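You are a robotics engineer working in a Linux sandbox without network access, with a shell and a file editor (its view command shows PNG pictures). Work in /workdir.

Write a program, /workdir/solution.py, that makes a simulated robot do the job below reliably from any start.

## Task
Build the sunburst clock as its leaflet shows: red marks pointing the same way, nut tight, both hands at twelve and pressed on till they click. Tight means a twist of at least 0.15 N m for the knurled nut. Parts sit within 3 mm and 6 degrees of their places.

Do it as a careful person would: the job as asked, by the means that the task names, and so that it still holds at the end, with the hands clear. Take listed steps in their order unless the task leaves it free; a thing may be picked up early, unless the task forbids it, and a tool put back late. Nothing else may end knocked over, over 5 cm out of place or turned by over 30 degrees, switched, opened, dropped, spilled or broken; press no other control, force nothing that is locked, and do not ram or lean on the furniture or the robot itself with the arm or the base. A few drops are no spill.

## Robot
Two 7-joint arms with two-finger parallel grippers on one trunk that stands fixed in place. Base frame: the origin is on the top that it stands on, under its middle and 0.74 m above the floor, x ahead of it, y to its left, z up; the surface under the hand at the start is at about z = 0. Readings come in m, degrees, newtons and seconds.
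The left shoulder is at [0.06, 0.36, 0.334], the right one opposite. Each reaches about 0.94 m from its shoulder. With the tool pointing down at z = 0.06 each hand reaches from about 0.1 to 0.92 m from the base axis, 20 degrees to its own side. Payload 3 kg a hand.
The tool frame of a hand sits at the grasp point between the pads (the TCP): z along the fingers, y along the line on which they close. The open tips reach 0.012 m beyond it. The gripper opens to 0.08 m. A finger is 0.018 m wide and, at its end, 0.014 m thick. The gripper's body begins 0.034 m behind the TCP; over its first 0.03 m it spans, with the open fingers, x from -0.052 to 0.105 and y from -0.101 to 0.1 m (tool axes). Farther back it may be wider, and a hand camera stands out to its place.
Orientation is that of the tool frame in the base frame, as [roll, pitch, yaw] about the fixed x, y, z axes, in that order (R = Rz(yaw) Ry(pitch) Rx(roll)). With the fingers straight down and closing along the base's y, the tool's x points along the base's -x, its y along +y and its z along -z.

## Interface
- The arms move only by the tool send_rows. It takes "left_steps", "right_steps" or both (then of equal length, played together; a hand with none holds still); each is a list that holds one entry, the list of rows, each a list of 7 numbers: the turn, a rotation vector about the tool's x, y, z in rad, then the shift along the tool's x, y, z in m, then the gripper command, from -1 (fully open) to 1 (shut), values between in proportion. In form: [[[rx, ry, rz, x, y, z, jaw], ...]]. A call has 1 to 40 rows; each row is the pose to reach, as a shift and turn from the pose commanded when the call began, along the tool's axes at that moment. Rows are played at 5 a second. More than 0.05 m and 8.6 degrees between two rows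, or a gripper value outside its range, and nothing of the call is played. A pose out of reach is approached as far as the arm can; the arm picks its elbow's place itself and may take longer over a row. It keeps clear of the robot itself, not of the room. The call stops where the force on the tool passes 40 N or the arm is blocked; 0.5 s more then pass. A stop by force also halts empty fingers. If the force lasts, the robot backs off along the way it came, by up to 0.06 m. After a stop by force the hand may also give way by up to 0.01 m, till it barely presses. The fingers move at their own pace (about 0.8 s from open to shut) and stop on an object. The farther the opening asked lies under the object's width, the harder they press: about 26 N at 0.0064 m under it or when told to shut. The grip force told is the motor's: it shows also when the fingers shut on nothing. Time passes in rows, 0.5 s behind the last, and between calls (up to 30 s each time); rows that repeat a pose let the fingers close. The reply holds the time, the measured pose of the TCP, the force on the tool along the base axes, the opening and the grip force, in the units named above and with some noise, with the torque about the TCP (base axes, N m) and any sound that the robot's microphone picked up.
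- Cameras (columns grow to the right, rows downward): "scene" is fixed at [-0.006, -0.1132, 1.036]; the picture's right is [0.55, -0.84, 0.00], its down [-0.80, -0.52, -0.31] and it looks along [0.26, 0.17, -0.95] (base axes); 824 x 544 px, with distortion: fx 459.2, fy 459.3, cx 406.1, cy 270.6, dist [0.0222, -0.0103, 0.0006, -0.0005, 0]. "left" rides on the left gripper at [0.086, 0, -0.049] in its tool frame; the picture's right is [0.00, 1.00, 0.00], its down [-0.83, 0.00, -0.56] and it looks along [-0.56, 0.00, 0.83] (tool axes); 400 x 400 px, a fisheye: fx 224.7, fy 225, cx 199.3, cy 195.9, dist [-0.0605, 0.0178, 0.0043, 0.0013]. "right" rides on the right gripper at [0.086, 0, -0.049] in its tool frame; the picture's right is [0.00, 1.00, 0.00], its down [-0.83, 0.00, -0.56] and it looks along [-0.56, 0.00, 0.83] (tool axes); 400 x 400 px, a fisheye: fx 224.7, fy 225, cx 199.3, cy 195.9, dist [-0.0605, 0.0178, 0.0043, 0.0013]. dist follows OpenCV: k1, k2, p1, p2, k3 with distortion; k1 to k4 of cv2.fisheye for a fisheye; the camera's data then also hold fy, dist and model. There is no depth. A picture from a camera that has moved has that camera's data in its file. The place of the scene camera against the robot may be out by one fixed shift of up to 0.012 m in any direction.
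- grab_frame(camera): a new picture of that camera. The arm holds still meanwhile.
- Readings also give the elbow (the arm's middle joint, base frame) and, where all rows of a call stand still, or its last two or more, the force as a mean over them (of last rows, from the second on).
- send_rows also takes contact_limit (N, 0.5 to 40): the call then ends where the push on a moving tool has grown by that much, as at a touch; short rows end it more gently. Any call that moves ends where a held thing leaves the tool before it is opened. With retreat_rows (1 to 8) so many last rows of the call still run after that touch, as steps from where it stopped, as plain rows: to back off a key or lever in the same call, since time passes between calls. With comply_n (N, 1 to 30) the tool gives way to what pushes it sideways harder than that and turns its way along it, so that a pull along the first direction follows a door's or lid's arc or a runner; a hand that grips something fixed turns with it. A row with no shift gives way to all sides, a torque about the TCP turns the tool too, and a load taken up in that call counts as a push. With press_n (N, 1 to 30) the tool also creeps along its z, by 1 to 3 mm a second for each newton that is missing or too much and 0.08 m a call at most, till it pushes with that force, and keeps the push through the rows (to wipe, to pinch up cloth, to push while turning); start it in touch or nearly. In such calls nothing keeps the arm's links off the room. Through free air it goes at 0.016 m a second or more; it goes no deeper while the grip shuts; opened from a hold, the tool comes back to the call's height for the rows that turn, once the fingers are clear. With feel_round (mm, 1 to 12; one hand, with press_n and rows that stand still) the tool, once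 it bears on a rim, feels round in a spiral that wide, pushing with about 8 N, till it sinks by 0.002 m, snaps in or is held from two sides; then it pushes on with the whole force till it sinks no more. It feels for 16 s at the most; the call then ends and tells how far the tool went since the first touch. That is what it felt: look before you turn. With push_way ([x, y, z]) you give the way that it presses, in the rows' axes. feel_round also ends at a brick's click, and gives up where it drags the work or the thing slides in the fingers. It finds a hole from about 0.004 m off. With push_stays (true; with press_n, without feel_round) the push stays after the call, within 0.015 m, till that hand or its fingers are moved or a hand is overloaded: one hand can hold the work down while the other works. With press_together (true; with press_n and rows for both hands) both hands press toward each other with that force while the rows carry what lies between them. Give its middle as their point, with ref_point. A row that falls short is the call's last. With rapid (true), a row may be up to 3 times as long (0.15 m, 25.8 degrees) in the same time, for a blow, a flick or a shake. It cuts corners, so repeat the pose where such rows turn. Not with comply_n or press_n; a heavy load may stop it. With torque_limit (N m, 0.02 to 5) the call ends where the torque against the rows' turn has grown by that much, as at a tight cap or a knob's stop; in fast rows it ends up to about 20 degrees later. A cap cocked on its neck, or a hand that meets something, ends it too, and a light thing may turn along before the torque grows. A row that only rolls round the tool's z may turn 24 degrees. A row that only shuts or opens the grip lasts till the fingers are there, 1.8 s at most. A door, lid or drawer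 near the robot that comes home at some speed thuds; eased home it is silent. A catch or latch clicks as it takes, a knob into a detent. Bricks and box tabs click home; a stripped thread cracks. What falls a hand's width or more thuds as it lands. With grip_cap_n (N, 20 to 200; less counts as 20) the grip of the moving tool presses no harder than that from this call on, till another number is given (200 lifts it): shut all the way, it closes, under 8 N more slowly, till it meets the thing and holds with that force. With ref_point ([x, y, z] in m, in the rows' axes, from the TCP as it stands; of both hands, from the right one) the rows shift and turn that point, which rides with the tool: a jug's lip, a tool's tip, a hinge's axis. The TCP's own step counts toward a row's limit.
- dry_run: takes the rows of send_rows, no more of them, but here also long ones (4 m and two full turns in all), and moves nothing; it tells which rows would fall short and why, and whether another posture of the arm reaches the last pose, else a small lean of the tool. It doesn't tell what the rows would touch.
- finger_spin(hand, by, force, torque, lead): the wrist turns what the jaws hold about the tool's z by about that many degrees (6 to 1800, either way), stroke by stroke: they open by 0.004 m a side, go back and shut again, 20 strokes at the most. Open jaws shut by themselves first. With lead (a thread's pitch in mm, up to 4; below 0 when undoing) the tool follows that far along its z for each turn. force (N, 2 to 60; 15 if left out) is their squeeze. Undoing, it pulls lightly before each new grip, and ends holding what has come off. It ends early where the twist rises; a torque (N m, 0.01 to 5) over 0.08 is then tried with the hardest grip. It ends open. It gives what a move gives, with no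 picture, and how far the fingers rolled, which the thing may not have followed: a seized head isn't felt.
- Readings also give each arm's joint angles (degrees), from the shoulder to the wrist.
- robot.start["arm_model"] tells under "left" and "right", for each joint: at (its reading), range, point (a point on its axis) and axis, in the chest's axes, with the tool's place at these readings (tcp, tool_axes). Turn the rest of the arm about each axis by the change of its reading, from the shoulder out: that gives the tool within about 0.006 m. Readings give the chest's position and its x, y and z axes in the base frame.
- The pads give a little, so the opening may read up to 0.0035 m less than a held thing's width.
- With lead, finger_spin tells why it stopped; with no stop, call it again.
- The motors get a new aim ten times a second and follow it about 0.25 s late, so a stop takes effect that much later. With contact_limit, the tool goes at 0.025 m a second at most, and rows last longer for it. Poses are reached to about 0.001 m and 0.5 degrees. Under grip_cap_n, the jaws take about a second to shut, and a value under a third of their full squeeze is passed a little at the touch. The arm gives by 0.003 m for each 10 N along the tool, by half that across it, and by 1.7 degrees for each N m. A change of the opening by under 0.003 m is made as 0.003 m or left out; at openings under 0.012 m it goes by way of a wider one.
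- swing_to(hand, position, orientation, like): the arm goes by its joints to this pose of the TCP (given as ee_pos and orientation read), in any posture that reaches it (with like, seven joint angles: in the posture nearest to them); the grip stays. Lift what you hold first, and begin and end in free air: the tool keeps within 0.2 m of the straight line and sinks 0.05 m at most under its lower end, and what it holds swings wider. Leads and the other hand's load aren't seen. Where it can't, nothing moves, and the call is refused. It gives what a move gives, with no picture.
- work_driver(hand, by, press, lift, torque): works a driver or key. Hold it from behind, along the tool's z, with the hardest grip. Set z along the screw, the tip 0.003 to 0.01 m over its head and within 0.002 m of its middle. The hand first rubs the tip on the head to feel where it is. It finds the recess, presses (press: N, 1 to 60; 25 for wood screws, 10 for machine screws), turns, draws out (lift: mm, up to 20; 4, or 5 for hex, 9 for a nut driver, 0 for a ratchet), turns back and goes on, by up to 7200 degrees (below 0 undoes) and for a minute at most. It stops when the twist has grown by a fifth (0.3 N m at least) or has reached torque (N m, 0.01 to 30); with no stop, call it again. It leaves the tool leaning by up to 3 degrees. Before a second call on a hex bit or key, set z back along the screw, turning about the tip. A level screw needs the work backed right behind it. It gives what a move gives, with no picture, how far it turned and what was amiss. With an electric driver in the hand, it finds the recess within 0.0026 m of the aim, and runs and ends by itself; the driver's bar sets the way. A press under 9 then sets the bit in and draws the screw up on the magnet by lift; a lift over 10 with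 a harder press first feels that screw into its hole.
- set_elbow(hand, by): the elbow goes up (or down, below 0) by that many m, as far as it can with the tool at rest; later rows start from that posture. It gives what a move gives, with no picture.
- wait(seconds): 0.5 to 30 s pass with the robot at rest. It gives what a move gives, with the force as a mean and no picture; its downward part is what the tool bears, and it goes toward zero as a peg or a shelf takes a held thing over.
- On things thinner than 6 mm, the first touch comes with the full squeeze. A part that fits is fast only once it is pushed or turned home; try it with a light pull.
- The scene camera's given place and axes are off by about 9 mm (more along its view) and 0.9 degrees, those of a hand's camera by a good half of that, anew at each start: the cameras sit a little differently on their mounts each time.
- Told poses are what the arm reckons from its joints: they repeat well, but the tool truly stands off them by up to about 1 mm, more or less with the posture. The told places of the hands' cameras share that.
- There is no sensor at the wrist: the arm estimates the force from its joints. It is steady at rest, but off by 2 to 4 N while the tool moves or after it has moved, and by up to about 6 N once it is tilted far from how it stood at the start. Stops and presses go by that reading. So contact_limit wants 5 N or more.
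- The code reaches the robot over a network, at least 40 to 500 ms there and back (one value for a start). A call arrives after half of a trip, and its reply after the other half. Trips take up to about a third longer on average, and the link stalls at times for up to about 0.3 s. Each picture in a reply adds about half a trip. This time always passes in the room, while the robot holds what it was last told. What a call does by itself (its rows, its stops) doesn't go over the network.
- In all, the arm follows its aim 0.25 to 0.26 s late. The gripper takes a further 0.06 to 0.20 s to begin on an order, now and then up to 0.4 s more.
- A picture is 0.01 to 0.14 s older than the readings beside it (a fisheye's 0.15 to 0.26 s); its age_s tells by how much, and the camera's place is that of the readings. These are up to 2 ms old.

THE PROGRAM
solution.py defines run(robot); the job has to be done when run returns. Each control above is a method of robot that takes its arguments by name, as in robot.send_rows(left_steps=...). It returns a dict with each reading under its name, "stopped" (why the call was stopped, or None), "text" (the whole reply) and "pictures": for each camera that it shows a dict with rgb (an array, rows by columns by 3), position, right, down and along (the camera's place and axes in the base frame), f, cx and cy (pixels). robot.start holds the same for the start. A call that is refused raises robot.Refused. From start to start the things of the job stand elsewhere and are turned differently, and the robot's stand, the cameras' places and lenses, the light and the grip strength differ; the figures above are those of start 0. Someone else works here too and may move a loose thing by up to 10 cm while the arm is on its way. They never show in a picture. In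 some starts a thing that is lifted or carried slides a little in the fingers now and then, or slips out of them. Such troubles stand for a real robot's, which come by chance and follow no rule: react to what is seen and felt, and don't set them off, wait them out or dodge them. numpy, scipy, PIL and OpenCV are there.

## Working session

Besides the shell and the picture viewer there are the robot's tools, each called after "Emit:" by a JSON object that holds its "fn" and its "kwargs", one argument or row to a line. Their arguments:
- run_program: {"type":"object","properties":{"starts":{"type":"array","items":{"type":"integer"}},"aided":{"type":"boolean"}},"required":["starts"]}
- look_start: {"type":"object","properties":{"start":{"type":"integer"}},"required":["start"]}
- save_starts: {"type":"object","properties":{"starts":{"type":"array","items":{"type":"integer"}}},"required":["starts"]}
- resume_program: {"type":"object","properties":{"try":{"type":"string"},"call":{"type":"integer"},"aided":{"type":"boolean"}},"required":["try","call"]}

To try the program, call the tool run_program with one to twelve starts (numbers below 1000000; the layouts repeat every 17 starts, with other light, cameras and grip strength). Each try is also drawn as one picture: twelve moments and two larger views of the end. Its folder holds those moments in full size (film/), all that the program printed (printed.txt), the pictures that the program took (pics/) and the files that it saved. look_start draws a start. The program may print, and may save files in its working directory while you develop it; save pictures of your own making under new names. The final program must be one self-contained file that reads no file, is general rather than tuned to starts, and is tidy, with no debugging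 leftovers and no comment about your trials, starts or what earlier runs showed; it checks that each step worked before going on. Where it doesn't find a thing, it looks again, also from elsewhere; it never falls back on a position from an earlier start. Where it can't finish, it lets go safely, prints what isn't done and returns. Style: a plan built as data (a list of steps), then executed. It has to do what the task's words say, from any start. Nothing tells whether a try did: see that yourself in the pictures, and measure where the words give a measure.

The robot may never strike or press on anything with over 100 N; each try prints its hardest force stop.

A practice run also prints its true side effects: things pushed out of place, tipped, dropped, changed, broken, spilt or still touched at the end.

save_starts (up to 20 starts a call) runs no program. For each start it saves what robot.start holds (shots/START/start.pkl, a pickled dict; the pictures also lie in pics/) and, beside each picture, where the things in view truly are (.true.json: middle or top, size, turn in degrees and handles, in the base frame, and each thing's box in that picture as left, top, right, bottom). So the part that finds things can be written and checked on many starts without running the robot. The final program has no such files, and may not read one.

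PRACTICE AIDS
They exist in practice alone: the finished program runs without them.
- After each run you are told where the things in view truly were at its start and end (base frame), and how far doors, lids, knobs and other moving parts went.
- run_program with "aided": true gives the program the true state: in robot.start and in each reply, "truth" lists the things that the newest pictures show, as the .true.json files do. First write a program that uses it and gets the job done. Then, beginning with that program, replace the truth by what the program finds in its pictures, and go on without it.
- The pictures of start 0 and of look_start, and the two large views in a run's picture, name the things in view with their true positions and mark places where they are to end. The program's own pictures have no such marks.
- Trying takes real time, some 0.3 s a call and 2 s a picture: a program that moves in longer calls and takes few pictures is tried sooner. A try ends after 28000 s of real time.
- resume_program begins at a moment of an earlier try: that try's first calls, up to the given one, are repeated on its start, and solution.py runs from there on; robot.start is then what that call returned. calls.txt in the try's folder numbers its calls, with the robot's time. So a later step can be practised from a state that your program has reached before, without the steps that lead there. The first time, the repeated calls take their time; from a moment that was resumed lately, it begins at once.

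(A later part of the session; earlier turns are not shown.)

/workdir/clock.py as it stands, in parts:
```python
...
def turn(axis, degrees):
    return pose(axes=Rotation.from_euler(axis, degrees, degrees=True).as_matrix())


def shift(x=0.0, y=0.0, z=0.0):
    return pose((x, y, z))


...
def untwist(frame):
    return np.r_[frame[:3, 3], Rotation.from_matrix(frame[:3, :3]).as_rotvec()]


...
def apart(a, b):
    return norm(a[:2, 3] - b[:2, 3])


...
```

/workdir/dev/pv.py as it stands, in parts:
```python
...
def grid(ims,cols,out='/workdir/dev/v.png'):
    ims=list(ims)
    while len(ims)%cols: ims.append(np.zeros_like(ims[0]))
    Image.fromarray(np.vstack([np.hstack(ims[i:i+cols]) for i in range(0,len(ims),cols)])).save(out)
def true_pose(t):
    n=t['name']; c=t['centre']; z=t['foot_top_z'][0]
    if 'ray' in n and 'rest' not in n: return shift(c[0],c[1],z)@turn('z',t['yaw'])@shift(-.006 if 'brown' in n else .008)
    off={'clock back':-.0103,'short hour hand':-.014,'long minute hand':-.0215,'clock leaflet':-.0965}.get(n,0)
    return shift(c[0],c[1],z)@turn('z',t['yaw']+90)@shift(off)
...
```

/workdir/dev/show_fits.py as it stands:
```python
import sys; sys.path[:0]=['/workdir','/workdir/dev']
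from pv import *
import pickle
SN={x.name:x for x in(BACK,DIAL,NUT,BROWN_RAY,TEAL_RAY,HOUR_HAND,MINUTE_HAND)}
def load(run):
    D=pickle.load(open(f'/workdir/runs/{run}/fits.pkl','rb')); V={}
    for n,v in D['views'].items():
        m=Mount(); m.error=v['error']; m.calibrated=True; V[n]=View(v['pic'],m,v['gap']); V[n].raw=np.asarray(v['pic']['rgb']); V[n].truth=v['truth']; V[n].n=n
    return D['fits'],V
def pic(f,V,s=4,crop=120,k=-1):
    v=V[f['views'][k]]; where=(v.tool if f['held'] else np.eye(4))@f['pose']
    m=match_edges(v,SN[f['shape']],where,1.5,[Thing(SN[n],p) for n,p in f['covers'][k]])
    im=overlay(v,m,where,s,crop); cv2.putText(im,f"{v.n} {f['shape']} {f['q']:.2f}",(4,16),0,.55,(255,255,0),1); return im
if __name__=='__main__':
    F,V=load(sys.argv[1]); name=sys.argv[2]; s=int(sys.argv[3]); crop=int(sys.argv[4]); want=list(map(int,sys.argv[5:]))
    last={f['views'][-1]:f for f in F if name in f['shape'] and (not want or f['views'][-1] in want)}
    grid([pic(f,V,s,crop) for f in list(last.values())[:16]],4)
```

Emit:
{"fn": "run_program", "kwargs": {
  "starts": [27,25,30,31,33,34,35,36,37,38],
  "aided": true
}}

```text
start 27: the program ran to its end; ended at 1040 s after 671 calls; force stops 0; side effects: none; picture: runs/050_start27/film.png
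truly, at the start (base frame, m): clock back middle [0.365, 0.099, 0.028], turned -97.0 degrees; long brown ray middle [0.241, 0.352, 0.014], turned 98.0 degrees; long brown ray middle [0.333, 0.368, 0.014], turned 100.0 degrees; long brown ray middle [0.426, 0.384, 0.014], turned 102.0 degrees; short teal ray middle [0.289, 0.346, 0.014], turned 98.0 degrees; short teal ray middle [0.382, 0.362, 0.014], turned 100.0 degrees; short teal ray middle [0.475, 0.378, 0.014], turned 102.0 degrees; clock dial middle [0.464, -0.195, 0.007], turned 10.0 degrees; knurled nut middle [0.222, -0.174, 0.005], turned 146.0 degrees; short hour hand middle [0.253, -0.085, 0.005], turned 70.0 degrees; long minute hand middle [0.236, -0.332, 0.005], turned 126.0 degrees; clock leaflet middle [0.674, 0.04, 0.133], turned -90.0 degrees; star middle [0.29, 0.5, 0.035], turned -90.0 degrees; medium tree tier middle [0.445, 0.635, 0.031], turned -108.0 degrees; yellow peg light middle [0.309, 0.547, 0.025], turned -150.0 degrees; ray rest middle [0.356, 0.363, 0.005], turned -80.0 degrees
truly, at the end (base frame, m): clock back middle [0.367, 0.099, 0.028], turned -97.0 degrees; long brown ray middle [0.32, 0.186, 0.022], turned 114.0 degrees; long brown ray middle [0.301, 0.025, 0.022], turned -127.0 degrees; long brown ray middle [0.45, 0.089, 0.022], turned -7.0 degrees; short teal ray middle [0.404, 0.164, 0.022], turned 54.0 degrees; short teal ray middle [0.278, 0.109, 0.022], turned 173.0 degrees; short teal ray middle [0.389, 0.026, 0.022], turned -67.0 degrees; clock dial middle [0.357, 0.1, 0.032], turned -97.0 degrees; knurled nut middle [0.357, 0.1, 0.033], turned 104.0 degrees; short hour hand middle [0.371, 0.098, 0.044], turned -96.0 degrees; long minute hand middle [0.378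, 0.097, 0.053], turned -97.0 degrees; yellow peg light middle [0.309, 0.655, 0.025], turned 90.0 degrees; red peg light middle [0.271, 0.655, 0.025], turned 90.0 degrees; yellow peg light middle [0.309, 0.619, 0.025], turned 130.0 degrees; red peg light middle [0.271, 0.619, 0.025], turned 130.0 degrees; yellow peg light middle [0.309, 0.583, 0.025], turned 170.0 degrees
long brown ray at 8: the long brown ray does not go down to its place
done 1717 s

start 25: the program ran to its end; ended at 765 s after 515 calls; force stops 0; side effects: none; picture: runs/050_start25/film.png
truly, at the start (base frame, m): clock back middle [0.358, 0.007, 0.028], turned -91.0 degrees; long brown ray middle [0.337, 0.254, 0.014], turned 86.0 degrees; long brown ray middle [0.43, 0.25, 0.014], turned 88.0 degrees; long brown ray middle [0.524, 0.247, 0.014], turned 90.0 degrees; short teal ray middle [0.383, 0.238, 0.014], turned 86.0 degrees; short teal ray middle [0.477, 0.235, 0.014], turned 88.0 degrees; short teal ray middle [0.571, 0.231, 0.014], turned 90.0 degrees; clock dial middle [0.466, -0.262, 0.007], turned -31.0 degrees; knurled nut middle [0.188, -0.175, 0.005], turned 163.0 degrees; short hour hand middle [0.271, -0.18, 0.005], turned 144.0 degrees; long minute hand middle [0.383, -0.433, 0.005], turned 177.0 degrees; clock leaflet middle [0.667, -0.062, 0.133], turned -92.0 degrees; ray rest middle [0.451, 0.241, 0.005], turned -92.0 degrees; medium tree tier middle [0.445, 0.535, 0.031], turned -108.0 degrees; star middle [0.29, 0.4, 0.035], turned -90.0 degrees; yellow peg light middle [0.309, 0.447, 0.025], turned -150.0 degrees
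truly, at the end (base frame, m): clock back middle [0.357, 0.009, 0.028], turned -91.0 degrees; long brown ray middle [0.302, 0.091, 0.022], turned 119.0 degrees; long brown ray middle [0.299, -0.071, 0.022], turned -121.0 degrees; long brown ray middle [0.44, 0.007, 0.022], turned -1.0 degrees; short teal ray middle [0.386, -0.061, 0.022], turned -61.0 degrees; short teal ray middle [0.267, 0.01, 0.022], turned 179.0 degrees; short teal ray middle [0.388, 0.077, 0.022], turned 59.0 degrees; clock dial middle [0.347, 0.009, 0.032], turned -91.0 degrees; knurled nut middle [0.347, 0.009, 0.033], turned 123.0 degrees; short hour hand middle [0.361, 0.009, 0.044], turned -91.0 degrees; long minute hand middle [0.368, 0.009, 0.053], turned -90.0 degrees; yellow peg light middle [0.309, 0.519, 0.025], turned 130.0 degrees; red peg light middle [0.271, 0.519, 0.025], turned 130.0 degrees; medium tree tier middle [0.445, 0.535, 0.031], turned -108.0 degrees
done 1592 s

start 30: the program ran to its end; ended at 860 s after 609 calls; force stops 0; side effects: none; picture: runs/050_start30/film.png
truly, at the start (base frame, m): clock back middle [0.406, 0.002, 0.028], turned 93.0 degrees; long brown ray middle [0.271, 0.239, 0.014], turned 101.0 degrees; long brown ray middle [0.362, 0.261, 0.014], turned 103.0 degrees; long brown ray middle [0.453, 0.283, 0.014], turned 105.0 degrees; short teal ray middle [0.319, 0.236, 0.014], turned 101.0 degrees; short teal ray middle [0.411, 0.258, 0.014], turned 103.0 degrees; short teal ray middle [0.502, 0.28, 0.014], turned 105.0 degrees; clock dial middle [0.476, -0.233, 0.007], turned -105.0 degrees; knurled nut middle [0.283, -0.179, 0.005], turned 76.0 degrees; short hour hand middle [0.333, -0.204, 0.005], turned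 32.0 degrees; long minute hand middle [0.273, -0.346, 0.005], turned 67.0 degrees; clock leaflet middle [0.666, -0.12, 0.133], turned -91.0 degrees; ray rest middle [0.384, 0.257, 0.005], turned -77.0 degrees; medium tree tier middle [0.445, 0.535, 0.031], turned -108.0 degrees; star middle [0.29, 0.4, 0.035], turned -90.0 degrees; yellow peg light middle [0.309, 0.447, 0.025], turned -150.0 degrees
truly, at the end (base frame, m): clock back middle [0.402, -0.001, 0.028], turned 92.0 degrees; long brown ray middle [0.319, -0.005, 0.022], turned -177.0 degrees; long brown ray middle [0.456, 0.082, 0.022], turned 62.0 degrees; long brown ray middle [0.463, -0.08, 0.022], turned -58.0 degrees; short teal ray middle [0.37, 0.067, 0.022], turned 123.0 degrees; short teal ray middle [0.492, 0.002, 0.022], turned 2.0 degrees; short teal ray middle [0.375, -0.071, 0.022], turned -117.0 degrees; clock dial middle [0.412, 0.0, 0.032], turned 92.0 degrees; knurled nut middle [0.412, -0.001, 0.033], turned -137.0 degrees; short hour hand middle [0.398, -0.001, 0.044], turned 93.0 degrees; long minute hand middle [0.391, -0.001, 0.053], turned 91.0 degrees; tree base middle [0.335, 0.7, 0.026], turned -90.0 degrees; yellow peg light middle [0.309, 0.555, 0.025], turned 90.0 degrees; red peg light middle [0.271, 0.555, 0.025], turned 90.0 degrees; yellow peg light middle [0.309, 0.519, 0.025], turned 130.0 degrees; red peg light middle [0.271, 0.519, 0.025], turned 130.0 degrees
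done 1724 s

start 31: the program ran to its end; ended at 1136 s after 692 calls; force stops 0; side effects: none; picture: runs/050_start31/film.png
truly, at the start (base frame, m): clock back middle [0.225, -0.009, 0.028], turned 9.0 degrees; long brown ray middle [0.277, 0.269, 0.014], turned 71.0 degrees; long brown ray middle [0.366, 0.242, 0.014], turned 73.0 degrees; long brown ray middle [0.456, 0.215, 0.014], turned 75.0 degrees; short teal ray middle [0.317, 0.242, 0.014], turned 71.0 degrees; short teal ray middle [0.407, 0.215, 0.014], turned 73.0 degrees; short teal ray middle [0.497, 0.188, 0.014], turned 75.0 degrees; clock dial middle [0.248, -0.307, 0.007], turned 171.0 degrees; knurled nut middle [0.215, -0.204, 0.005], turned -140.0 degrees; short hour hand middle [0.348, -0.213, 0.005], turned -104.0 degrees; long minute hand middle [0.447, -0.245, 0.005], turned 2.0 degrees; clock leaflet middle [0.631, -0.183, 0.133], turned -81.0 degrees; ray rest middle [0.384, 0.227, 0.005], turned -107.0 degrees; star middle [0.29, 0.4, 0.035], turned -90.0 degrees; yellow peg light middle [0.309, 0.447, 0.025], turned -150.0 degrees; medium tree tier middle [0.445, 0.535, 0.031], turned -108.0 degrees
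truly, at the end (base frame, m): clock back middle [0.173, -0.042, 0.028], turned 10.0 degrees; long brown ray middle [0.103, -0.113, 0.022], turned -140.0 degrees; long brown ray middle [0.158, 0.04, 0.022], turned 100.0 degrees; long brown ray middle [0.263, -0.083, 0.022], turned -20.0 degrees; short teal ray middle [0.1, -0.025, 0.022], turned 160.0 degrees; short teal ray middle [0.189, -0.131, 0.022], turned -80.0 degrees; short teal ray middle [0.236, -0.001, 0.022], turned 40.0 degrees; clock dial middle [0.175, -0.052, 0.032], turned 10.0 degrees; knurled nut middle [0.174, -0.052, 0.033], turned -68.0 degrees; short hour hand middle [0.172, -0.038, 0.044], turned 10.0 degrees; long minute hand middle [0.171, -0.031, 0.053], turned 10.0 degrees; tree base middle [0.335, 0.7, 0.026], turned -90.0 degrees; yellow peg light middle [0.309, 0.555, 0.025], turned 90.0 degrees; red peg light middle [0.271, 0.555, 0.025], turned 90.0 degrees; yellow peg light middle [0.309, 0.519, 0.025], turned 130.0 degrees; red peg light middle [0.271, 0.519, 0.025], turned 130.0 degrees
long brown ray at 8: the long brown ray slipped out of the fingers
nut on its thread: the nut slipped out of the fingers
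done 1895 s

start 33: the program ran to its end; ended at 898 s after 585 calls; force stops 0; side effects: none; picture: runs/050_start33/film.png
truly, at the start (base frame, m): clock back middle [0.295, -0.062, 0.028], turned -180.0 degrees; long brown ray middle [0.197, 0.185, 0.014], turned 89.0 degrees; long brown ray middle [0.29, 0.186, 0.014], turned 91.0 degrees; long brown ray middle [0.384, 0.187, 0.014], turned 93.0 degrees; short teal ray middle [0.244, 0.172, 0.014], turned 89.0 degrees; short teal ray middle [0.338, 0.173, 0.014], turned 91.0 degrees; short teal ray middle [0.432, 0.174, 0.014], turned 93.0 degrees; clock dial middle [0.466, -0.336, 0.007], turned 147.0 degrees; knurled nut middle [0.119, -0.204, 0.005], turned -98.0 degrees; short hour hand middle [0.235, -0.311, 0.005], turned 114.0 degrees; long minute hand middle [0.312, -0.423, 0.005], turned -127.0 degrees; clock leaflet middle [0.674, -0.11, 0.133], turned -90.0 degrees; medium tree tier middle [0.445, 0.485, 0.031], turned -108.0 degrees; ray rest middle [0.311, 0.177, 0.005], turned -89.0 degrees; tree leaflet middle [0.673, 0.63, 0.133], turned -90.0 degrees
truly, at the end (base frame, m): clock back middle [0.295, -0.06, 0.028], turned 179.0 degrees; long brown ray middle [0.376, -0.004, 0.022], turned 29.0 degrees; long brown ray middle [0.215, -0.002, 0.022], turned 149.0 degrees; long brown ray middle [0.294, -0.144, 0.022], turned -91.0 degrees; short teal ray middle [0.296, 0.03, 0.022], turned 90.0 degrees; short teal ray middle [0.364, -0.09, 0.022], turned -31.0 degrees; short teal ray middle [0.226, -0.089, 0.022], turned -151.0 degrees; clock dial middle [0.295, -0.049, 0.032], turned 179.0 degrees; knurled nut middle [0.295, -0.05, 0.033], turned 148.0 degrees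; short hour hand middle [0.295, -0.064, 0.044], turned 179.0 degrees; long minute hand middle [0.295, -0.071, 0.053], turned 179.0 degrees
done 1704 s

start 34: the program ran to its end; ended at 981 s after 629 calls; force stops 0; side effects: none; picture: runs/050_start34/film.png
truly, at the start (base frame, m): clock back middle [0.25, -0.027, 0.028], turned 96.0 degrees; long brown ray middle [0.166, 0.268, 0.014], turned 89.0 degrees; long brown ray middle [0.26, 0.27, 0.014], turned 91.0 degrees; long brown ray middle [0.353, 0.272, 0.014], turned 93.0 degrees; short teal ray middle [0.213, 0.255, 0.014], turned 89.0 degrees; short teal ray middle [0.307, 0.257, 0.014], turned 91.0 degrees; short teal ray middle [0.401, 0.26, 0.014], turned 93.0 degrees; clock dial middle [0.284, -0.364, 0.007], turned 48.0 degrees; knurled nut middle [0.221, -0.244, 0.005], turned 174.0 degrees; short hour hand middle [0.002, -0.122, 0.005], turned 16.0 degrees; long minute hand middle [0.052, -0.217, 0.005], turned -55.0 degrees; clock leaflet middle [0.518, -0.062, 0.133], turned -88.0 degrees; medium tree tier middle [0.345, 0.535, 0.031], turned -108.0 degrees; tree leaflet middle [0.574, 0.68, 0.133], turned -90.0 degrees; ray rest middle [0.281, 0.262, 0.005], turned -89.0 degrees; yellow peg light middle [0.209, 0.447, 0.025], turned -150.0 degrees
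truly, at the end (base frame, m): clock back middle [0.252, -0.027, 0.028], turned 96.0 degrees; long brown ray middle [0.317, -0.102, 0.022], turned -54.0 degrees; long brown ray middle [0.301, 0.059, 0.022], turned 66.0 degrees; long brown ray middle [0.169, -0.035, 0.022], turned -175.0 degrees; short teal ray middle [0.23, -0.098, 0.022], turned -114.0 degrees; short teal ray middle [0.216, 0.039, 0.022], turned 126.0 degrees; short teal ray middle [0.341, -0.018, 0.022], turned 5.0 degrees; clock dial middle [0.262, -0.026, 0.032], turned 95.0 degrees; knurled nut middle [0.262, -0.026, 0.033], turned -40.0 degrees; short hour hand middle [0.248, -0.027, 0.044], turned 95.0 degrees; long minute hand middle [0.241, -0.028, 0.053], turned 96.0 degrees; tree leaflet middle [0.574, 0.68, 0.133], turned -90.0 degrees; tree base middle [0.235, 0.7, 0.026], turned -90.0 degrees; medium tree tier middle [0.345, 0.535, 0.031], turned -108.0 degrees
done 1761 s

start 35: the program ran to its end; ended at 968 s after 676 calls; force stops 0; side effects: none; picture: runs/050_start35/film.png
truly, at the start (base frame, m): clock back middle [0.351, 0.135, 0.028], turned -98.0 degrees; long brown ray middle [0.247, 0.404, 0.014], turned 97.0 degrees; long brown ray middle [0.339, 0.419, 0.014], turned 99.0 degrees; long brown ray middle [0.431, 0.434, 0.014], turned 101.0 degrees; short teal ray middle [0.295, 0.398, 0.014], turned 97.0 degrees; short teal ray middle [0.388, 0.413, 0.014], turned 99.0 degrees; short teal ray middle [0.48, 0.428, 0.014], turned 101.0 degrees; clock dial middle [0.409, -0.141, 0.007], turned -68.0 degrees; knurled nut middle [0.284, -0.172, 0.005], turned -100.0 degrees; short hour hand middle [0.234, -0.076, 0.005], turned 9.0 degrees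; clock leaflet middle [0.615, 0.105, 0.133], turned -90.0 degrees; ray rest middle [0.361, 0.413, 0.005], turned -81.0 degrees; star middle [0.24, 0.55, 0.035], turned -90.0 degrees; yellow peg light middle [0.259, 0.597, 0.025], turned -150.0 degrees; medium tree tier middle [0.395, 0.685, 0.031], turned -108.0 degrees; yellow peg light middle [0.259, 0.633, 0.025], turned 170.0 degrees
truly, at the end (base frame, m): clock back middle [0.354, 0.136, 0.028], turned -98.0 degrees; long brown ray middle [0.287, 0.064, 0.022], turned -128.0 degrees; long brown ray middle [0.437, 0.125, 0.022], turned -8.0 degrees; long brown ray middle [0.309, 0.225, 0.022], turned 112.0 degrees; short teal ray middle [0.394, 0.201, 0.022], turned 52.0 degrees; short teal ray middle [0.266, 0.149, 0.022], turned 172.0 degrees; short teal ray middle [0.375, 0.064, 0.022], turned -68.0 degrees; clock dial middle [0.345, 0.138, 0.032], turned -99.0 degrees; knurled nut middle [0.344, 0.138, 0.033], turned -155.0 degrees; short hour hand middle [0.358, 0.136, 0.044], turned -98.0 degrees; long minute hand middle [0.365, 0.135, 0.053], turned -98.0 degrees; yellow peg light middle [0.259, 0.633, 0.025], turned 170.0 degrees; medium tree tier middle [0.395, 0.685, 0.031], turned -108.0 degrees; yellow peg light middle [0.259, 0.597, 0.025], turned -150.0 degrees; star middle [0.24, 0.55, 0.035], turned -90.0 degrees; red peg light middle [0.221, 0.597, 0.025], turned -150.0 degrees
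done 1716 s

start 36: the program ran to its end; ended at 819 s after 563 calls; force stops 0; side effects: none; picture: runs/050_start36/film.png
truly, at the start (base frame, m): clock back middle [0.297, 0.061, 0.028], turned -180.0 degrees; long brown ray middle [0.263, 0.316, 0.014], turned 90.0 degrees; long brown ray middle [0.356, 0.318, 0.014], turned 92.0 degrees; long brown ray middle [0.449, 0.321, 0.014], turned 94.0 degrees; short teal ray middle [0.309, 0.303, 0.014], turned 90.0 degrees; short teal ray middle [0.403, 0.305, 0.014], turned 92.0 degrees; short teal ray middle [0.497, 0.308, 0.014], turned 94.0 degrees; clock dial middle [0.482, -0.256, 0.007], turned -32.0 degrees; knurled nut middle [0.448, -0.119, 0.005], turned 104.0 degrees; short hour hand middle [0.268, -0.18, 0.005], turned -62.0 degrees; long minute hand middle [0.27, -0.303, 0.005], turned 158.0 degrees; clock leaflet middle [0.674, -0.01, 0.133], turned -90.0 degrees; medium tree tier middle [0.445, 0.585, 0.031], turned -108.0 degrees; star middle [0.29, 0.45, 0.035], turned -90.0 degrees; ray rest middle [0.377, 0.31, 0.005], turned -88.0 degrees; yellow peg light middle [0.309, 0.497, 0.025], turned -150.0 degrees
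truly, at the end (base frame, m): clock back middle [0.298, 0.063, 0.028], turned 180.0 degrees; long brown ray middle [0.38, 0.119, 0.022], turned 29.0 degrees; long brown ray middle [0.217, 0.121, 0.022], turned 150.0 degrees; long brown ray middle [0.297, -0.021, 0.022], turned -91.0 degrees; short teal ray middle [0.298, 0.153, 0.022], turned 90.0 degrees; short teal ray middle [0.228, 0.034, 0.022], turned -150.0 degrees; short teal ray middle [0.367, 0.033, 0.022], turned -31.0 degrees; clock dial middle [0.298, 0.073, 0.032], turned 179.0 degrees; knurled nut middle [0.298, 0.073, 0.033], turned -27.0 degrees; short hour hand middle [0.298, 0.059, 0.044], turned 179.0 degrees; long minute hand middle [0.298, 0.051, 0.053], turned 180.0 degrees; yellow peg light middle [0.309, 0.533, 0.025], turned 170.0 degrees; medium tree tier middle [0.445, 0.585, 0.031], turned -108.0 degrees; yellow peg light middle [0.309, 0.497, 0.025], turned -150.0 degrees; red peg light middle [0.271, 0.497, 0.025], turned -150.0 degrees
done 1631 s

start 37: the program ran to its end; ended at 974 s after 634 calls; force stops 0; side effects: none; picture: runs/050_start37/film.png
truly, at the start (base frame, m): clock back middle [0.239, 0.096, 0.028], turned -7.0 degrees; long brown ray middle [0.244, 0.328, 0.014], turned 101.0 degrees; long brown ray middle [0.335, 0.348, 0.014], turned 103.0 degrees; long brown ray middle [0.426, 0.369, 0.014], turned 105.0 degrees; short teal ray middle [0.292, 0.324, 0.014], turned 101.0 degrees; short teal ray middle [0.384, 0.345, 0.014], turned 103.0 degrees; short teal ray middle [0.475, 0.366, 0.014], turned 105.0 degrees; clock dial middle [0.401, -0.168, 0.007], turned 105.0 degrees; knurled nut middle [0.172, -0.1, 0.005], turned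 -136.0 degrees; short hour hand middle [0.267, -0.169, 0.005], turned -173.0 degrees; long minute hand middle [0.311, -0.267, 0.005], turned -97.0 degrees; clock leaflet middle [0.674, 0.04, 0.133], turned -90.0 degrees; ray rest middle [0.357, 0.344, 0.005], turned -77.0 degrees; star middle [0.29, 0.5, 0.035], turned -90.0 degrees; yellow peg light middle [0.309, 0.547, 0.025], turned -150.0 degrees; red peg light middle [0.271, 0.547, 0.025], turned -150.0 degrees
truly, at the end (base frame, m): clock back middle [0.338, 0.081, 0.028], turned -8.0 degrees; long brown ray middle [0.25, 0.036, 0.022], turned -158.0 degrees; long brown ray middle [0.411, 0.014, 0.022], turned -38.0 degrees; long brown ray middle [0.35, 0.164, 0.022], turned 82.0 degrees; short teal ray middle [0.274, 0.12, 0.022], turned 142.0 degrees; short teal ray middle [0.325, -0.008, 0.022], turned -98.0 degrees; short teal ray middle [0.411, 0.102, 0.022], turned 22.0 degrees; clock dial middle [0.337, 0.071, 0.032], turned -8.0 degrees; knurled nut middle [0.337, 0.071, 0.033], turned -81.0 degrees; short hour hand middle [0.339, 0.085, 0.044], turned -7.0 degrees; long minute hand middle [0.34, 0.093, 0.053], turned -8.0 degrees; yellow peg light middle [0.309, 0.655, 0.025], turned 90.0 degrees; red peg light middle [0.271, 0.655, 0.025], turned 90.0 degrees; yellow peg light middle [0.309, 0.619, 0.025], turned 130.0 degrees; red peg light middle [0.271, 0.619, 0.025], turned 130.0 degrees; yellow peg light middle [0.309, 0.583, 0.025], turned 170.0 degrees
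done 1724 s

start 38: the program ran to its end; ended at 929 s after 609 calls; force stops 0; side effects: none; picture: runs/050_start38/film.png
truly, at the start (base frame, m): clock back middle [0.301, -0.004, 0.028], turned 174.0 degrees; long brown ray middle [0.239, 0.26, 0.014], turned 79.0 degrees; long brown ray middle [0.331, 0.246, 0.014], turned 81.0 degrees; long brown ray middle [0.423, 0.232, 0.014], turned 83.0 degrees; short teal ray middle [0.282, 0.239, 0.014], turned 79.0 degrees; short teal ray middle [0.375, 0.225, 0.014], turned 81.0 degrees; short teal ray middle [0.468, 0.211, 0.014], turned 83.0 degrees; clock dial middle [0.382, -0.277, 0.007], turned -78.0 degrees; knurled nut middle [0.09, -0.115, 0.005], turned 69.0 degrees; long minute hand middle [0.271, -0.383, 0.005], turned -70.0 degrees; clock leaflet middle [0.568, -0.084, 0.133], turned -90.0 degrees; tree leaflet middle [0.574, 0.68, 0.133], turned -90.0 degrees; medium tree tier middle [0.345, 0.535, 0.031], turned -108.0 degrees; ray rest middle [0.35, 0.234, 0.005], turned -99.0 degrees; yellow peg light middle [0.209, 0.447, 0.025], turned -150.0 degrees; star middle [0.19, 0.4, 0.035], turned -90.0 degrees
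truly, at the end (base frame, m): clock back middle [0.3, -0.006, 0.028], turned 174.0 degrees; long brown ray middle [0.387, 0.042, 0.022], turned 24.0 degrees; long brown ray middle [0.226, 0.06, 0.022], turned 144.0 degrees; long brown ray middle [0.291, -0.089, 0.022], turned -96.0 degrees; short teal ray middle [0.229, -0.028, 0.022], turned -156.0 degrees; short teal ray middle [0.31, 0.084, 0.022], turned 84.0 degrees; short teal ray middle [0.366, -0.043, 0.022], turned -37.0 degrees; clock dial middle [0.302, 0.004, 0.032], turned 173.0 degrees; knurled nut middle [0.301, 0.004, 0.033], turned -87.0 degrees; short hour hand middle [0.3, -0.01, 0.044], turned 174.0 degrees; long minute hand middle [0.3, -0.017, 0.053], turned 175.0 degrees; tree leaflet middle [0.574, 0.68, 0.133], turned -90.0 degrees; tree base middle [0.235, 0.7, 0.026], turned -90.0 degrees; medium tree tier middle [0.345, 0.535, 0.031], turned -108.0 degrees; yellow peg light middle [0.209, 0.555, 0.025], turned 90.0 degrees
done 1724 s
```

```bash
cd /workdir; ls runs/050_start27 | head -30; awk '/== 3 /,/== 4 /' runs/050_start27/log.txt | cut -c1-200 | grep -v "recognise" | head -120
```

```text
calls.txt
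film
film.png
fits.pkl
log.txt
pics
printed.txt
solution.py
state0.pkl
state1.pkl
state10.pkl
state11.pkl
state12.pkl
state2.pkl
state3.pkl
state4.pkl
state5.pkl
state6.pkl
state7.pkl
state8.pkl
state9.pkl
== 3 long brown ray at 8 call 121 t=187.8 real=580
choice ('right', 'cost 10.1 drawback 5.1 yaw 180 tilt 10 x -43 open 26 parked -50.0', array([ 60.,  39.,  14., 104.,  -9.,  29., -20.]), array([243.23, 345.58,  10.13]))
choice ('right', 'cost 8.6 drawback 4.9 yaw 180 tilt 10 x -40 open 26 parked -50.0', array([ 60.,  40.,  14., 103.,  -9.,  29., -20.]), array([243.23, 345.58,  10.13]))
   fit#129 confirm short teal ray q=0.97 n=67 d=[ 0.23 -0.34 -0.1   0.02 -0.11  0.36] at=[288.24 354.38  10.03]
 #130 approach r {'contact_limit': 8.0} z=41.4 F=[1.2, 0.8, -0.9] T=-0.12 gap=0.0257/0.0 
   fit#132 approach long brown ray q=0.73 n=73 d=[ 0.94 -0.02  0.21 -0.06 -0.15  0.04] at=[241.15 347.36  10.02]
   fit#132 take long brown ray q=0.67 n=152 d=[-0.06 -0.1   0.03 -0.07 -0.24 -0.17] at=[241.25 347.31  10.04]
 #133 close_on r {'contact_limit': 7.0} z=25.9 F=[0.4, 0.8, -0.5] T=-0.21 gap=0.0257/0.0 
   fit#136 take long brown ray q=0.80 n=45 d=[ 0.66 -0.23  0.04 -0.09 -0.37 -0.4 ] at=[241.4  347.99  10.08]
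   fit#141 fit_held long brown ray q=0.82 n=44 d=[ 0.08  0.21  0.03 -0.22 -0.02  0.09] at=[-40.49  -0.15  23.06]
   fit#141 see_back clock back q=0.79 n=347 d=[-1.48 -1.27  0.92  0.17 -0.01  0.22] at=[354.83  99.25   0.91]
 #142 lower r {'contact_limit': 8.0} z=46.5 F=[-0.1, 1.0, 1.7] T=-0.12 gap=0.0192/36.4 
   fit#144 fit_held long brown ray q=0.82 n=74 d=[-0.14  0.26  0.1   0.18 -0.07  0.32] at=[-40.37   0.11  22.93]
   fit#144 see_back clock back q=0.80 n=242 d=[-0.2   0.16  0.39 -0.06 -0.02 -0.09] at=[354.65  99.43   1.3 ]
 #152 lower r {'contact_limit': 6.0} z=41.7 F=[0.2, 1.7, -0.2] T=-0.18 gap=0.0192/35.6 ['stopped in row 8 (right hand): the force on the tool changed by as much as was asked; the commanded pose now l'
   offset [ 0.42 -0.41  6.1  -0.16  0.28 -0.14]
 #153 lower r {'press_n': 8} z=41.6 F=[0.0, -0.2, 8.1] T=-0.1 gap=0.0192/36.0 
   fit#156 fit_held long brown ray q=0.72 n=75 d=[ 0.42 -0.02  0.28  0.11 -1.03 -0.03] at=[-40.83   0.09  22.73]
   fit#156 see_back clock back q=0.87 n=214 d=[-0.03  0.11  0.07  0.02  0.07  0.03] at=[354.63  99.54   1.37]
   offset [ 1.21 -0.97  6.39 -0.25 -0.81 -0.12]
   offset [ 1.21 -0.97  6.39 -0.25 -0.81 -0.12]
 #165 lower r {'contact_limit': 6.0} z=41.7 F=[0.5, 0.1, 1.8] T=-0.2 gap=0.0192/36.4 ['stopped in row 7 (right hand): the force on the tool changed by as much as was asked; the commanded pose now l']
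   offset [-0.65 -1.02  5.94  0.29 -0.31 -0.14]
 #166 lower r {'press_n': 8} z=41.6 F=[-0.1, -1.4, 8.0] T=-0.17 gap=0.0192/35.8 
   fit#169 fit_held long brown ray q=0.71 n=75 d=[ 0.28 -0.03  0.36 -0.05 -0.4  -0.02] at=[-41.16   0.06  22.41]
   fit#169 see_back clock back q=0.86 n=213 d=[ 0.06  0.01 -0.18  0.02 -0.02 -0.01] at=[354.69  99.54   1.2 ]
   offset [ 0.01 -0.63  6.41  0.24 -0.65 -0.15]
   offset [ 0.01 -0.63  6.41  0.24 -0.65 -0.15]
 #173 lower r {'contact_limit': 6.0} z=42.0 F=[1.5, 1.4, 0.9] T=-0.14 gap=0.0192/35.8 ['stopped in row 5 (right hand): the force on the tool changed by as much as was asked; the commanded pose now l']
   offset [ 0.88 -0.51  6.09  0.07  0.2  -0.18]
 #174 lower r {'press_n': 8} z=41.9 F=[0.4, 0.4, 9.0] T=-0.15 gap=0.0192/36.6 
   fit#177 fit_held long brown ray q=0.70 n=77 d=[ 0.26  0.02  0.31 -0.1  -1.07  0.05] at=[-41.46   0.08  22.15]
   fit#177 see_back clock back q=0.85 n=215 d=[ 0.01  0.03  0.01  0.   -0.   -0.05] at=[354.71  99.57   1.21]
   offset [ 1.02 -0.54  6.18 -0.1  -0.87 -0.1 ]
   offset [ 1.02 -0.54  6.18 -0.1  -0.87 -0.1 ]
 #186 lower r {'contact_limit': 6.0} z=42.2 F=[-0.3, 0.5, 1.1] T=-0.22 gap=0.0192/36.4 ['stopped in row 6 (right hand): the force on the tool changed by as much as was asked; the commanded pose now l'
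   offset [ 0.02 -0.76  6.01 -0.02 -0.17 -0.07]
 #187 lower r {'press_n': 8} z=42.1 F=[0.0, -0.1, 6.3] T=-0.21 gap=0.0192/35.8 
   fit#190 fit_held long brown ray q=0.63 n=73 d=[ 0.54 -0.1   0.35  0.05 -0.93 -0.08] at=[-42.04  -0.02  21.86]
   fit#190 see_back clock back q=0.88 n=217 d=[-0.01  0.03 -0.06  0.02  0.    0.  ] at=[354.7   99.6    1.15]
   offset [ 0.67 -1.02  6.07 -0.02 -1.06 -0.15]
   offset [ 0.67 -1.02  6.07 -0.02 -1.06 -0.15]
 #194 lower r {'contact_limit': 6.0} z=42.3 F=[1.4, 0.5, 1.5] T=-0.07 gap=0.0192/36.2 ['stopped in row 5 (right hand): the force on the tool changed by as much as was asked; the commanded pose now l']
   offset [ 0.16  0.69  5.7  -0.17 -0.07  0.33]
 #195 lower r {'press_n': 8} z=42.2 F=[0.8, 0.5, 7.3] T=-0.12 gap=0.0192/36.1 
   fit#198 fit_held long brown ray q=0.74 n=69 d=[ 0.51  0.03  0.41  0.03 -0.95 -0.07] at=[-42.59   0.01  21.51]
   fit#198 see_back clock back q=0.87 n=222 d=[ 0.05 -0.27  0.12 -0.03 -0.   -0.04] at=[354.72  99.32   1.27]
   offset [ 0.87  0.32  5.95 -0.24 -1.13  0.27]
   offset [ 0.87  0.32  5.95 -0.24 -1.13  0.27]
 #207 lower r {'contact_limit': 6.0} z=42.5 F=[0.2, 2.9, -0.1] T=-0.29 gap=0.0192/36.1 ['stopped in row 7 (right hand): the force on the tool changed by as much as was asked; the commanded pose now l'
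   offset [-1.73 -1.15  5.39 -0.05  0.05 -0.3 ]
 #208 lower r {'press_n': 8} z=42.4 F=[0.2, -0.4, 7.3] T=-0.31 gap=0.0192/36.4 
   fit#211 fit_held long brown ray q=0.75 n=65 d=[ 1.06 -0.07  0.27 -0.38 -1.25  0.38] at=[-43.68  -0.06  21.33]
   fit#211 see_back clock back q=0.88 n=228 d=[-0.06  0.22 -0.18  0.03  0.06 -0.01] at=[354.69  99.55   1.09]
   offset [-0.75 -0.83  5.44 -0.57 -1.14  0.12]
   offset [-0.75 -0.83  5.44 -0.57 -1.14  0.12]
 #220 lower r {'contact_limit': 6.0} z=42.8 F=[1.2, 1.9, 1.9] T=-0.31 gap=0.0192/35.5 ['stopped in row 5 (right hand): the force on the tool changed by as much as was asked; the commanded pose now l']
   offset [ 1.66 -0.24  5.    0.13  0.15  0.14]
 #221 lower r {'press_n': 8} z=42.7 F=[0.8, 1.8, 7.8] T=-0.25 gap=0.0192/35.8 
   fit#224 fit_held long brown ray q=0.82 n=62 d=[ 0.93 -0.01  0.44  0.11 -1.67  0.01] at=[-44.63  -0.07  20.96]
   fit#224 see_back clock back q=0.89 n=228 d=[0.07 0.07 0.11 0.05 0.01 0.04] at=[354.77  99.61   1.2 ]
   offset [ 3.02  0.16  4.98  0.21 -1.44  0.11]
   offset [ 3.02  0.16  4.98  0.21 -1.44  0.11]
 #233 lower r {'contact_limit': 6.0} z=43.0 F=[0.9, 0.4, 2.3] T=-0.18 gap=0.0192/35.4 ['stopped in row 6 (right hand): the force on the tool changed by as much as was asked; the commanded pose now l']
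   offset [-0.33 -0.37  4.45  0.16 -0.27  0.11]
 #234 lower r {'press_n': 8, 'feel_round': 3.0} z=41.3 F=[4.2, 1.2, 10.6] T=-0.12 gap=0.0189/35.9 ['the right tool went since the first touch: [0.0006, -0.0027, -0.0014]']
   fit#237 fit_held long brown ray q=0.63 n=52 d=[ 1.95 -0.92  0.48  0.22  0.47 -1.62] at=[-46.61  -0.97  20.54]
   fit#237 fit_held long brown ray q=0.87 n=52 d=[ 0.43  0.05  3.12  0.93 -0.94 -0.69] at=[-45.18   0.01  17.85]
   fit#237 fit_held long brown ray q=0.80 n=55 d=[-2.82 -0.09 -1.72  0.27 -1.5  -0.39] at=[-46.75  -0.19  18.57]
   fit#237 fit_held long brown ray q=0.80 n=56 d=[-1.58 -0.18  5.59  1.08 -1.92 -0.57] at=[-48.27  -0.2   19.31]
   fit#237 fit_held long brown ray q=0.87 n=52 d=[-0.09  0.1  -0.56  0.57 -0.7  -0.64] at=[-44.52   0.03  17.51]
   fit#237 fit_held long brown ray q=0.57 n=46 d=[-1.2  -0.35  4.8   3.55 -7.2   0.35] at=[-43.61  -0.38  20.11]
   fit#237 fit_held long brown ray q=0.82 n=45 d=[ 1.75  0.16  0.97  2.79  0.43 -0.36] at=[-41.42   0.12  16.05]
   fit#237 fit_held long brown ray q=0.51 n=43 d=[ 0.36 -1.12  3.93  0.42 -4.57 -0.71] at=[-40.14  -1.15  21.03]
   fit#237 fit_held long brown ray q=0.56 n=23 d=[ 0.26 -0.12  0.57 -0.11  2.28 -0.49] at=[-44.66  -0.18  -5.29]
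   fit#237 fit_held long brown ray q=0.64 n=23 d=[ 0.85 -0.45  0.35  0.07  1.97 -0.96] at=[-46.7   -0.51   1.03]
   fit#237 fit_held long brown ray q=0.67 n=33 d=[1.1  0.35 0.58 0.71 1.63 0.09] at=[-47.41   0.3    7.32]
   fit#237 fit_held long brown ray q=0.85 n=52 d=[-1.18  0.12 -3.06  0.93  7.01 -0.66] at=[-45.15   0.02  17.79]
   fit#237 fit_held long brown ray q=0.64 n=36 d=[-3.01 -1.31  0.15 -2.87  3.37 -0.95] at=[-39.46  -1.39  26.36]
   fit#237 fit_held long brown ray q=0.58 n=36 d=[-2.17  0.36  5.    0.66 -3.36 -0.07] at=[-38.83   0.33  27.33]
   fit#237 fit_held long brown ray q=0.34 n=22 d=[ 0.12 -1.76 -0.55 -0.61  1.33 -1.42] at=[-35.39  -1.83  38.52]
   fit#237 fit_held long brown ray q=0.56 n=21 d=[-0.23 -0.03  1.53 -0.55 -1.82 -0.42] at=[-31.65  -0.08  41.24]
   fit#237 fit_held long brown ray q=0.38 n=21 d=[ 0.07  0.1   1.69 -1.57  1.88 -2.49] at=[-37.94  23.76  19.27]
   fit#237 fit_held long brown ray q=0.41 n=21 d=[ 0.82 -0.71  1.44  0.24  0.94 -1.71] at=[-41.88  17.82  19.54]
   fit#237 fit_held long brown ray q=0.52 n=29 d=[ 1.01 -0.48  1.54 -0.99  0.67 -0.65] at=[-44.08  12.09  19.45]
   fit#237 fit_held long brown ray q=0.48 n=29 d=[-0.2   0.55  1.01 -0.96  1.95  0.76] at=[-43.97   6.68  19.94]
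   fit#237 fit_held long brown ray q=0.44 n=32 d=[-1.12  0.17 -0.06 -0.7   3.35  0.35] at=[-43.1   -5.96  20.98]
   fit#237 fit_held long brown ray q=0.44 n=34 d=[-2.34  0.31  3.89 -1.93  0.25  2.24] at=[-40.87 -11.44  16.98]
   fit#237 fit_held long brown ray q=0.30 n=22 d=[-0.57 -0.37  1.63  0.62  1.4   0.63] at=[-40.14 -18.34  19.31]
   fit#237 fit_held long brown ray q=0.34 n=22 d=[-0.94 -1.88  0.66  0.93  2.82 -0.52] at=[-36.05 -24.82  20.24]
   fit#237 see_back clock back q=0.89 n=225 d=[-0.21  0.26  0.14  0.05  0.04  0.1 ] at=[354.58  99.89   1.34]
   offset [-2.87  3.11  5.81  0.75 -1.09 -0.81]
   offset [-2.87  3.11  5.81  0.75 -1.09 -0.81]
 #242 set_down r {'contact_limit': 8.0} z=30.7 F=[1.0, 0.3, 1.8] T=-0.11 gap=0.0189/36.0 
 #243 set_down r {'contact_limit': 6.0} z=26.1 F=[-0.7, -0.3, 2.9] T=-0.02 gap=0.0189/35.7 
choice ('left', 'cost 4.7 drawback 0.0 yaw 180 tilt 0 x 0 open 32 parked -50.0', array([ 12.,   4., -14., 161.,   4.,  14.,  96.]), array([427.83, 377.07,  10.28]))
   fit#255 confirm short teal ray q=0.87 n=76 d=[ 0.38  0.16  0.24 -0.02 -0.13 -0.14] at=[380.75 370.38   9.55]
   fit#255 confirm short teal ray q=0.89 n=76 d=[ 0.27 -0.23 -0.2  -0.03 -0.11 -0.03] at=[474.04 386.27   9.05]
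 #256 approach l {'contact_limit': 8.0} z=39.8 F=[-1.0, 0.4, 0.1] T=0.0 gap=0.0322/0.1 
   fit#258 approach long brown ray q=0.82 n=90 d=[ 0.27 -0.1   0.15  0.02 -0.    0.08] at=[430.47 374.95  10.39]
   fit#258 take long brown ray q=0.86 n=180 d=[-0.22  0.04  0.1  -0.    0.05 -0.03] at=[430.47 374.73  10.48]
 #259 close_on l {'contact_limit': 7.0} z=24.1 F=[-1.4, 0.8, -1.6] T=-0.16 gap=0.0322/0.0 
   fit#262 take long brown ray q=0.79 n=85 d=[ 0.35  0.41  0.01  0.01 -0.04  0.08] at=[430.   374.99  10.5 ]
   fit#268 fit_held long brown ray q=0.86 n=70 d=[-0.26  0.17 -0.29  0.03  0.1   0.06] at=[-0.16  0.21 13.59]
   fit#268 see_back clock back q=0.92 n=274 d=[ 1.29  0.79 -1.67  0.01 -0.04 -0.31] at=[355.96 100.53  -0.33]
 #269 lower l {'contact_limit': 8.0} z=43.2 F=[-1.8, 0.6, -0.8] T=-0.04 gap=0.0248/36.5 
   fit#271 fit_held long brown ray q=0.81 n=81 d=[-0.08  0.06  0.01  0.36  0.1   0.04] at=[-0.08  0.27 13.57]
   fit#271 see_back clock back q=0.85 n=188 d=[-0.45 -0.1   0.28  0.08  0.06  0.02] at=[355.5  100.49  -0.05]
 #274 lower l {'contact_limit': 6.0} z=32.4 F=[-0.1, 1.1, -0.1] T=0.0 gap=0.0251/36.6 ['stopped in row 11 (left hand): the force on the tool changed by as much as was asked; the commanded pose now l']
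   offset [-0.21 -0.14  0.26  0.28 -0.34  0.22]
   offset [-0.21 -0.14  0.26  0.28 -0.34  0.22]
   fit#278 see_back clock back q=0.90 n=263 d=[ 0.41 -0.05 -0.14 -0.04  0.01 -0.01] at=[355.9  100.39  -0.19]
   fit#278 seen_on_clock long brown ray q=0.74 n=90 d=[ 0.15  0.04  0.33 -0.3  -0.64 -0.17] at=[321.34 181.43  18.37]
   on clock long brown ray 120.0 []
== 4 short teal ray at 2 call 278 t=409.3 real=769
```

```bash
cd /workdir/dev && cat > t20.py <<'E'
from show_fits import *
F,V=load('050_start27')
ims=[]
for n in (141,144,156,169,177,190,198,211,224,237):
    f=[f for f in F if f['views'][-1]==n and 'brown' in f['shape']][0]; b=[f for f in F if f['views'][-1]==n and 'back' in f['shape']][0]
    v=V[n]; est=v.tool@f['pose']
    T=min([true_pose(t) for t in v.truth if 'brown' in t['name']],key=lambda t:apart(t,est)); B=[true_pose(t) for t in v.truth if t['name']=='clock back'][0]
    tt=min([t for t in v.truth if 'brown' in t['name']],key=lambda t:apart(true_pose(t),est))
    place=turn('z',-240)@shift(.088,0,.018)
    print(n,'est',untwist(inv(b['pose']@place)@est)*[1e3,1e3,1e3,57,57,57],'true',untwist(inv(B@place)@T)*[1e3,1e3,1e3,57,57,57],tt['tilt'],tt['centre'],tt['yaw'])
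    if n in(144,156,198,224): ims.append(pic(f,V,3,200))
grid(ims,2)
E
python3 t20.py
```

```text
141 est [ 0.51 -1.08 58.69 -0.04  0.13  0.03] true [-2.4  -1.2  59.    0.    0.    0.99] 1 [0.32, 0.185, 0.081] 114.0
144 est [ 0.31  0.56 11.39  0.12  0.    0.47] true [-2.93  0.11 11.    0.    0.    0.99] 1 [0.319, 0.184, 0.034] 114.0
156 est [ 1.21 -0.97  6.39 -0.25 -0.8  -0.12] true [-2.4 -1.1  7.   0.   0.  -0. ] 0 [0.32, 0.185, 0.03] 113.0
169 est [ 0.01 -0.63  6.41  0.24 -0.65 -0.15] true [-3.32 -0.71  7.    0.    0.   -0.  ] 0 [0.32, 0.184, 0.03] 113.0
177 est [ 1.02 -0.54  6.18 -0.1  -0.86 -0.1 ] true [-2.4 -1.1  8.   0.   0.  -0. ] 0 [0.32, 0.185, 0.03] 113.0
190 est [ 0.67 -1.02  6.07 -0.02 -1.06 -0.15] true [-3.32 -0.71  8.    0.    0.   -0.  ] 0 [0.32, 0.184, 0.03] 113.0
198 est [ 0.87  0.32  5.95 -0.24 -1.12  0.27] true [-2.93  0.11  7.    0.    0.    0.99] 0 [0.319, 0.184, 0.03] 114.0
211 est [-0.75 -0.83  5.44 -0.57 -1.13  0.12] true [-5.56 -0.85  7.    0.    0.   -0.  ] 0 [0.321, 0.182, 0.03] 113.0
224 est [ 3.02  0.16  4.98  0.21 -1.43  0.11] true [-2.93  0.21  7.    0.    0.   -0.  ] 1 [0.319, 0.184, 0.03] 113.0
237 est [-1.34  2.14  3.18  0.03  0.31 -1.73] true [-7.14  3.19  7.    0.    0.   -0.99] 0 [0.318, 0.18, 0.03] 112.0
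```

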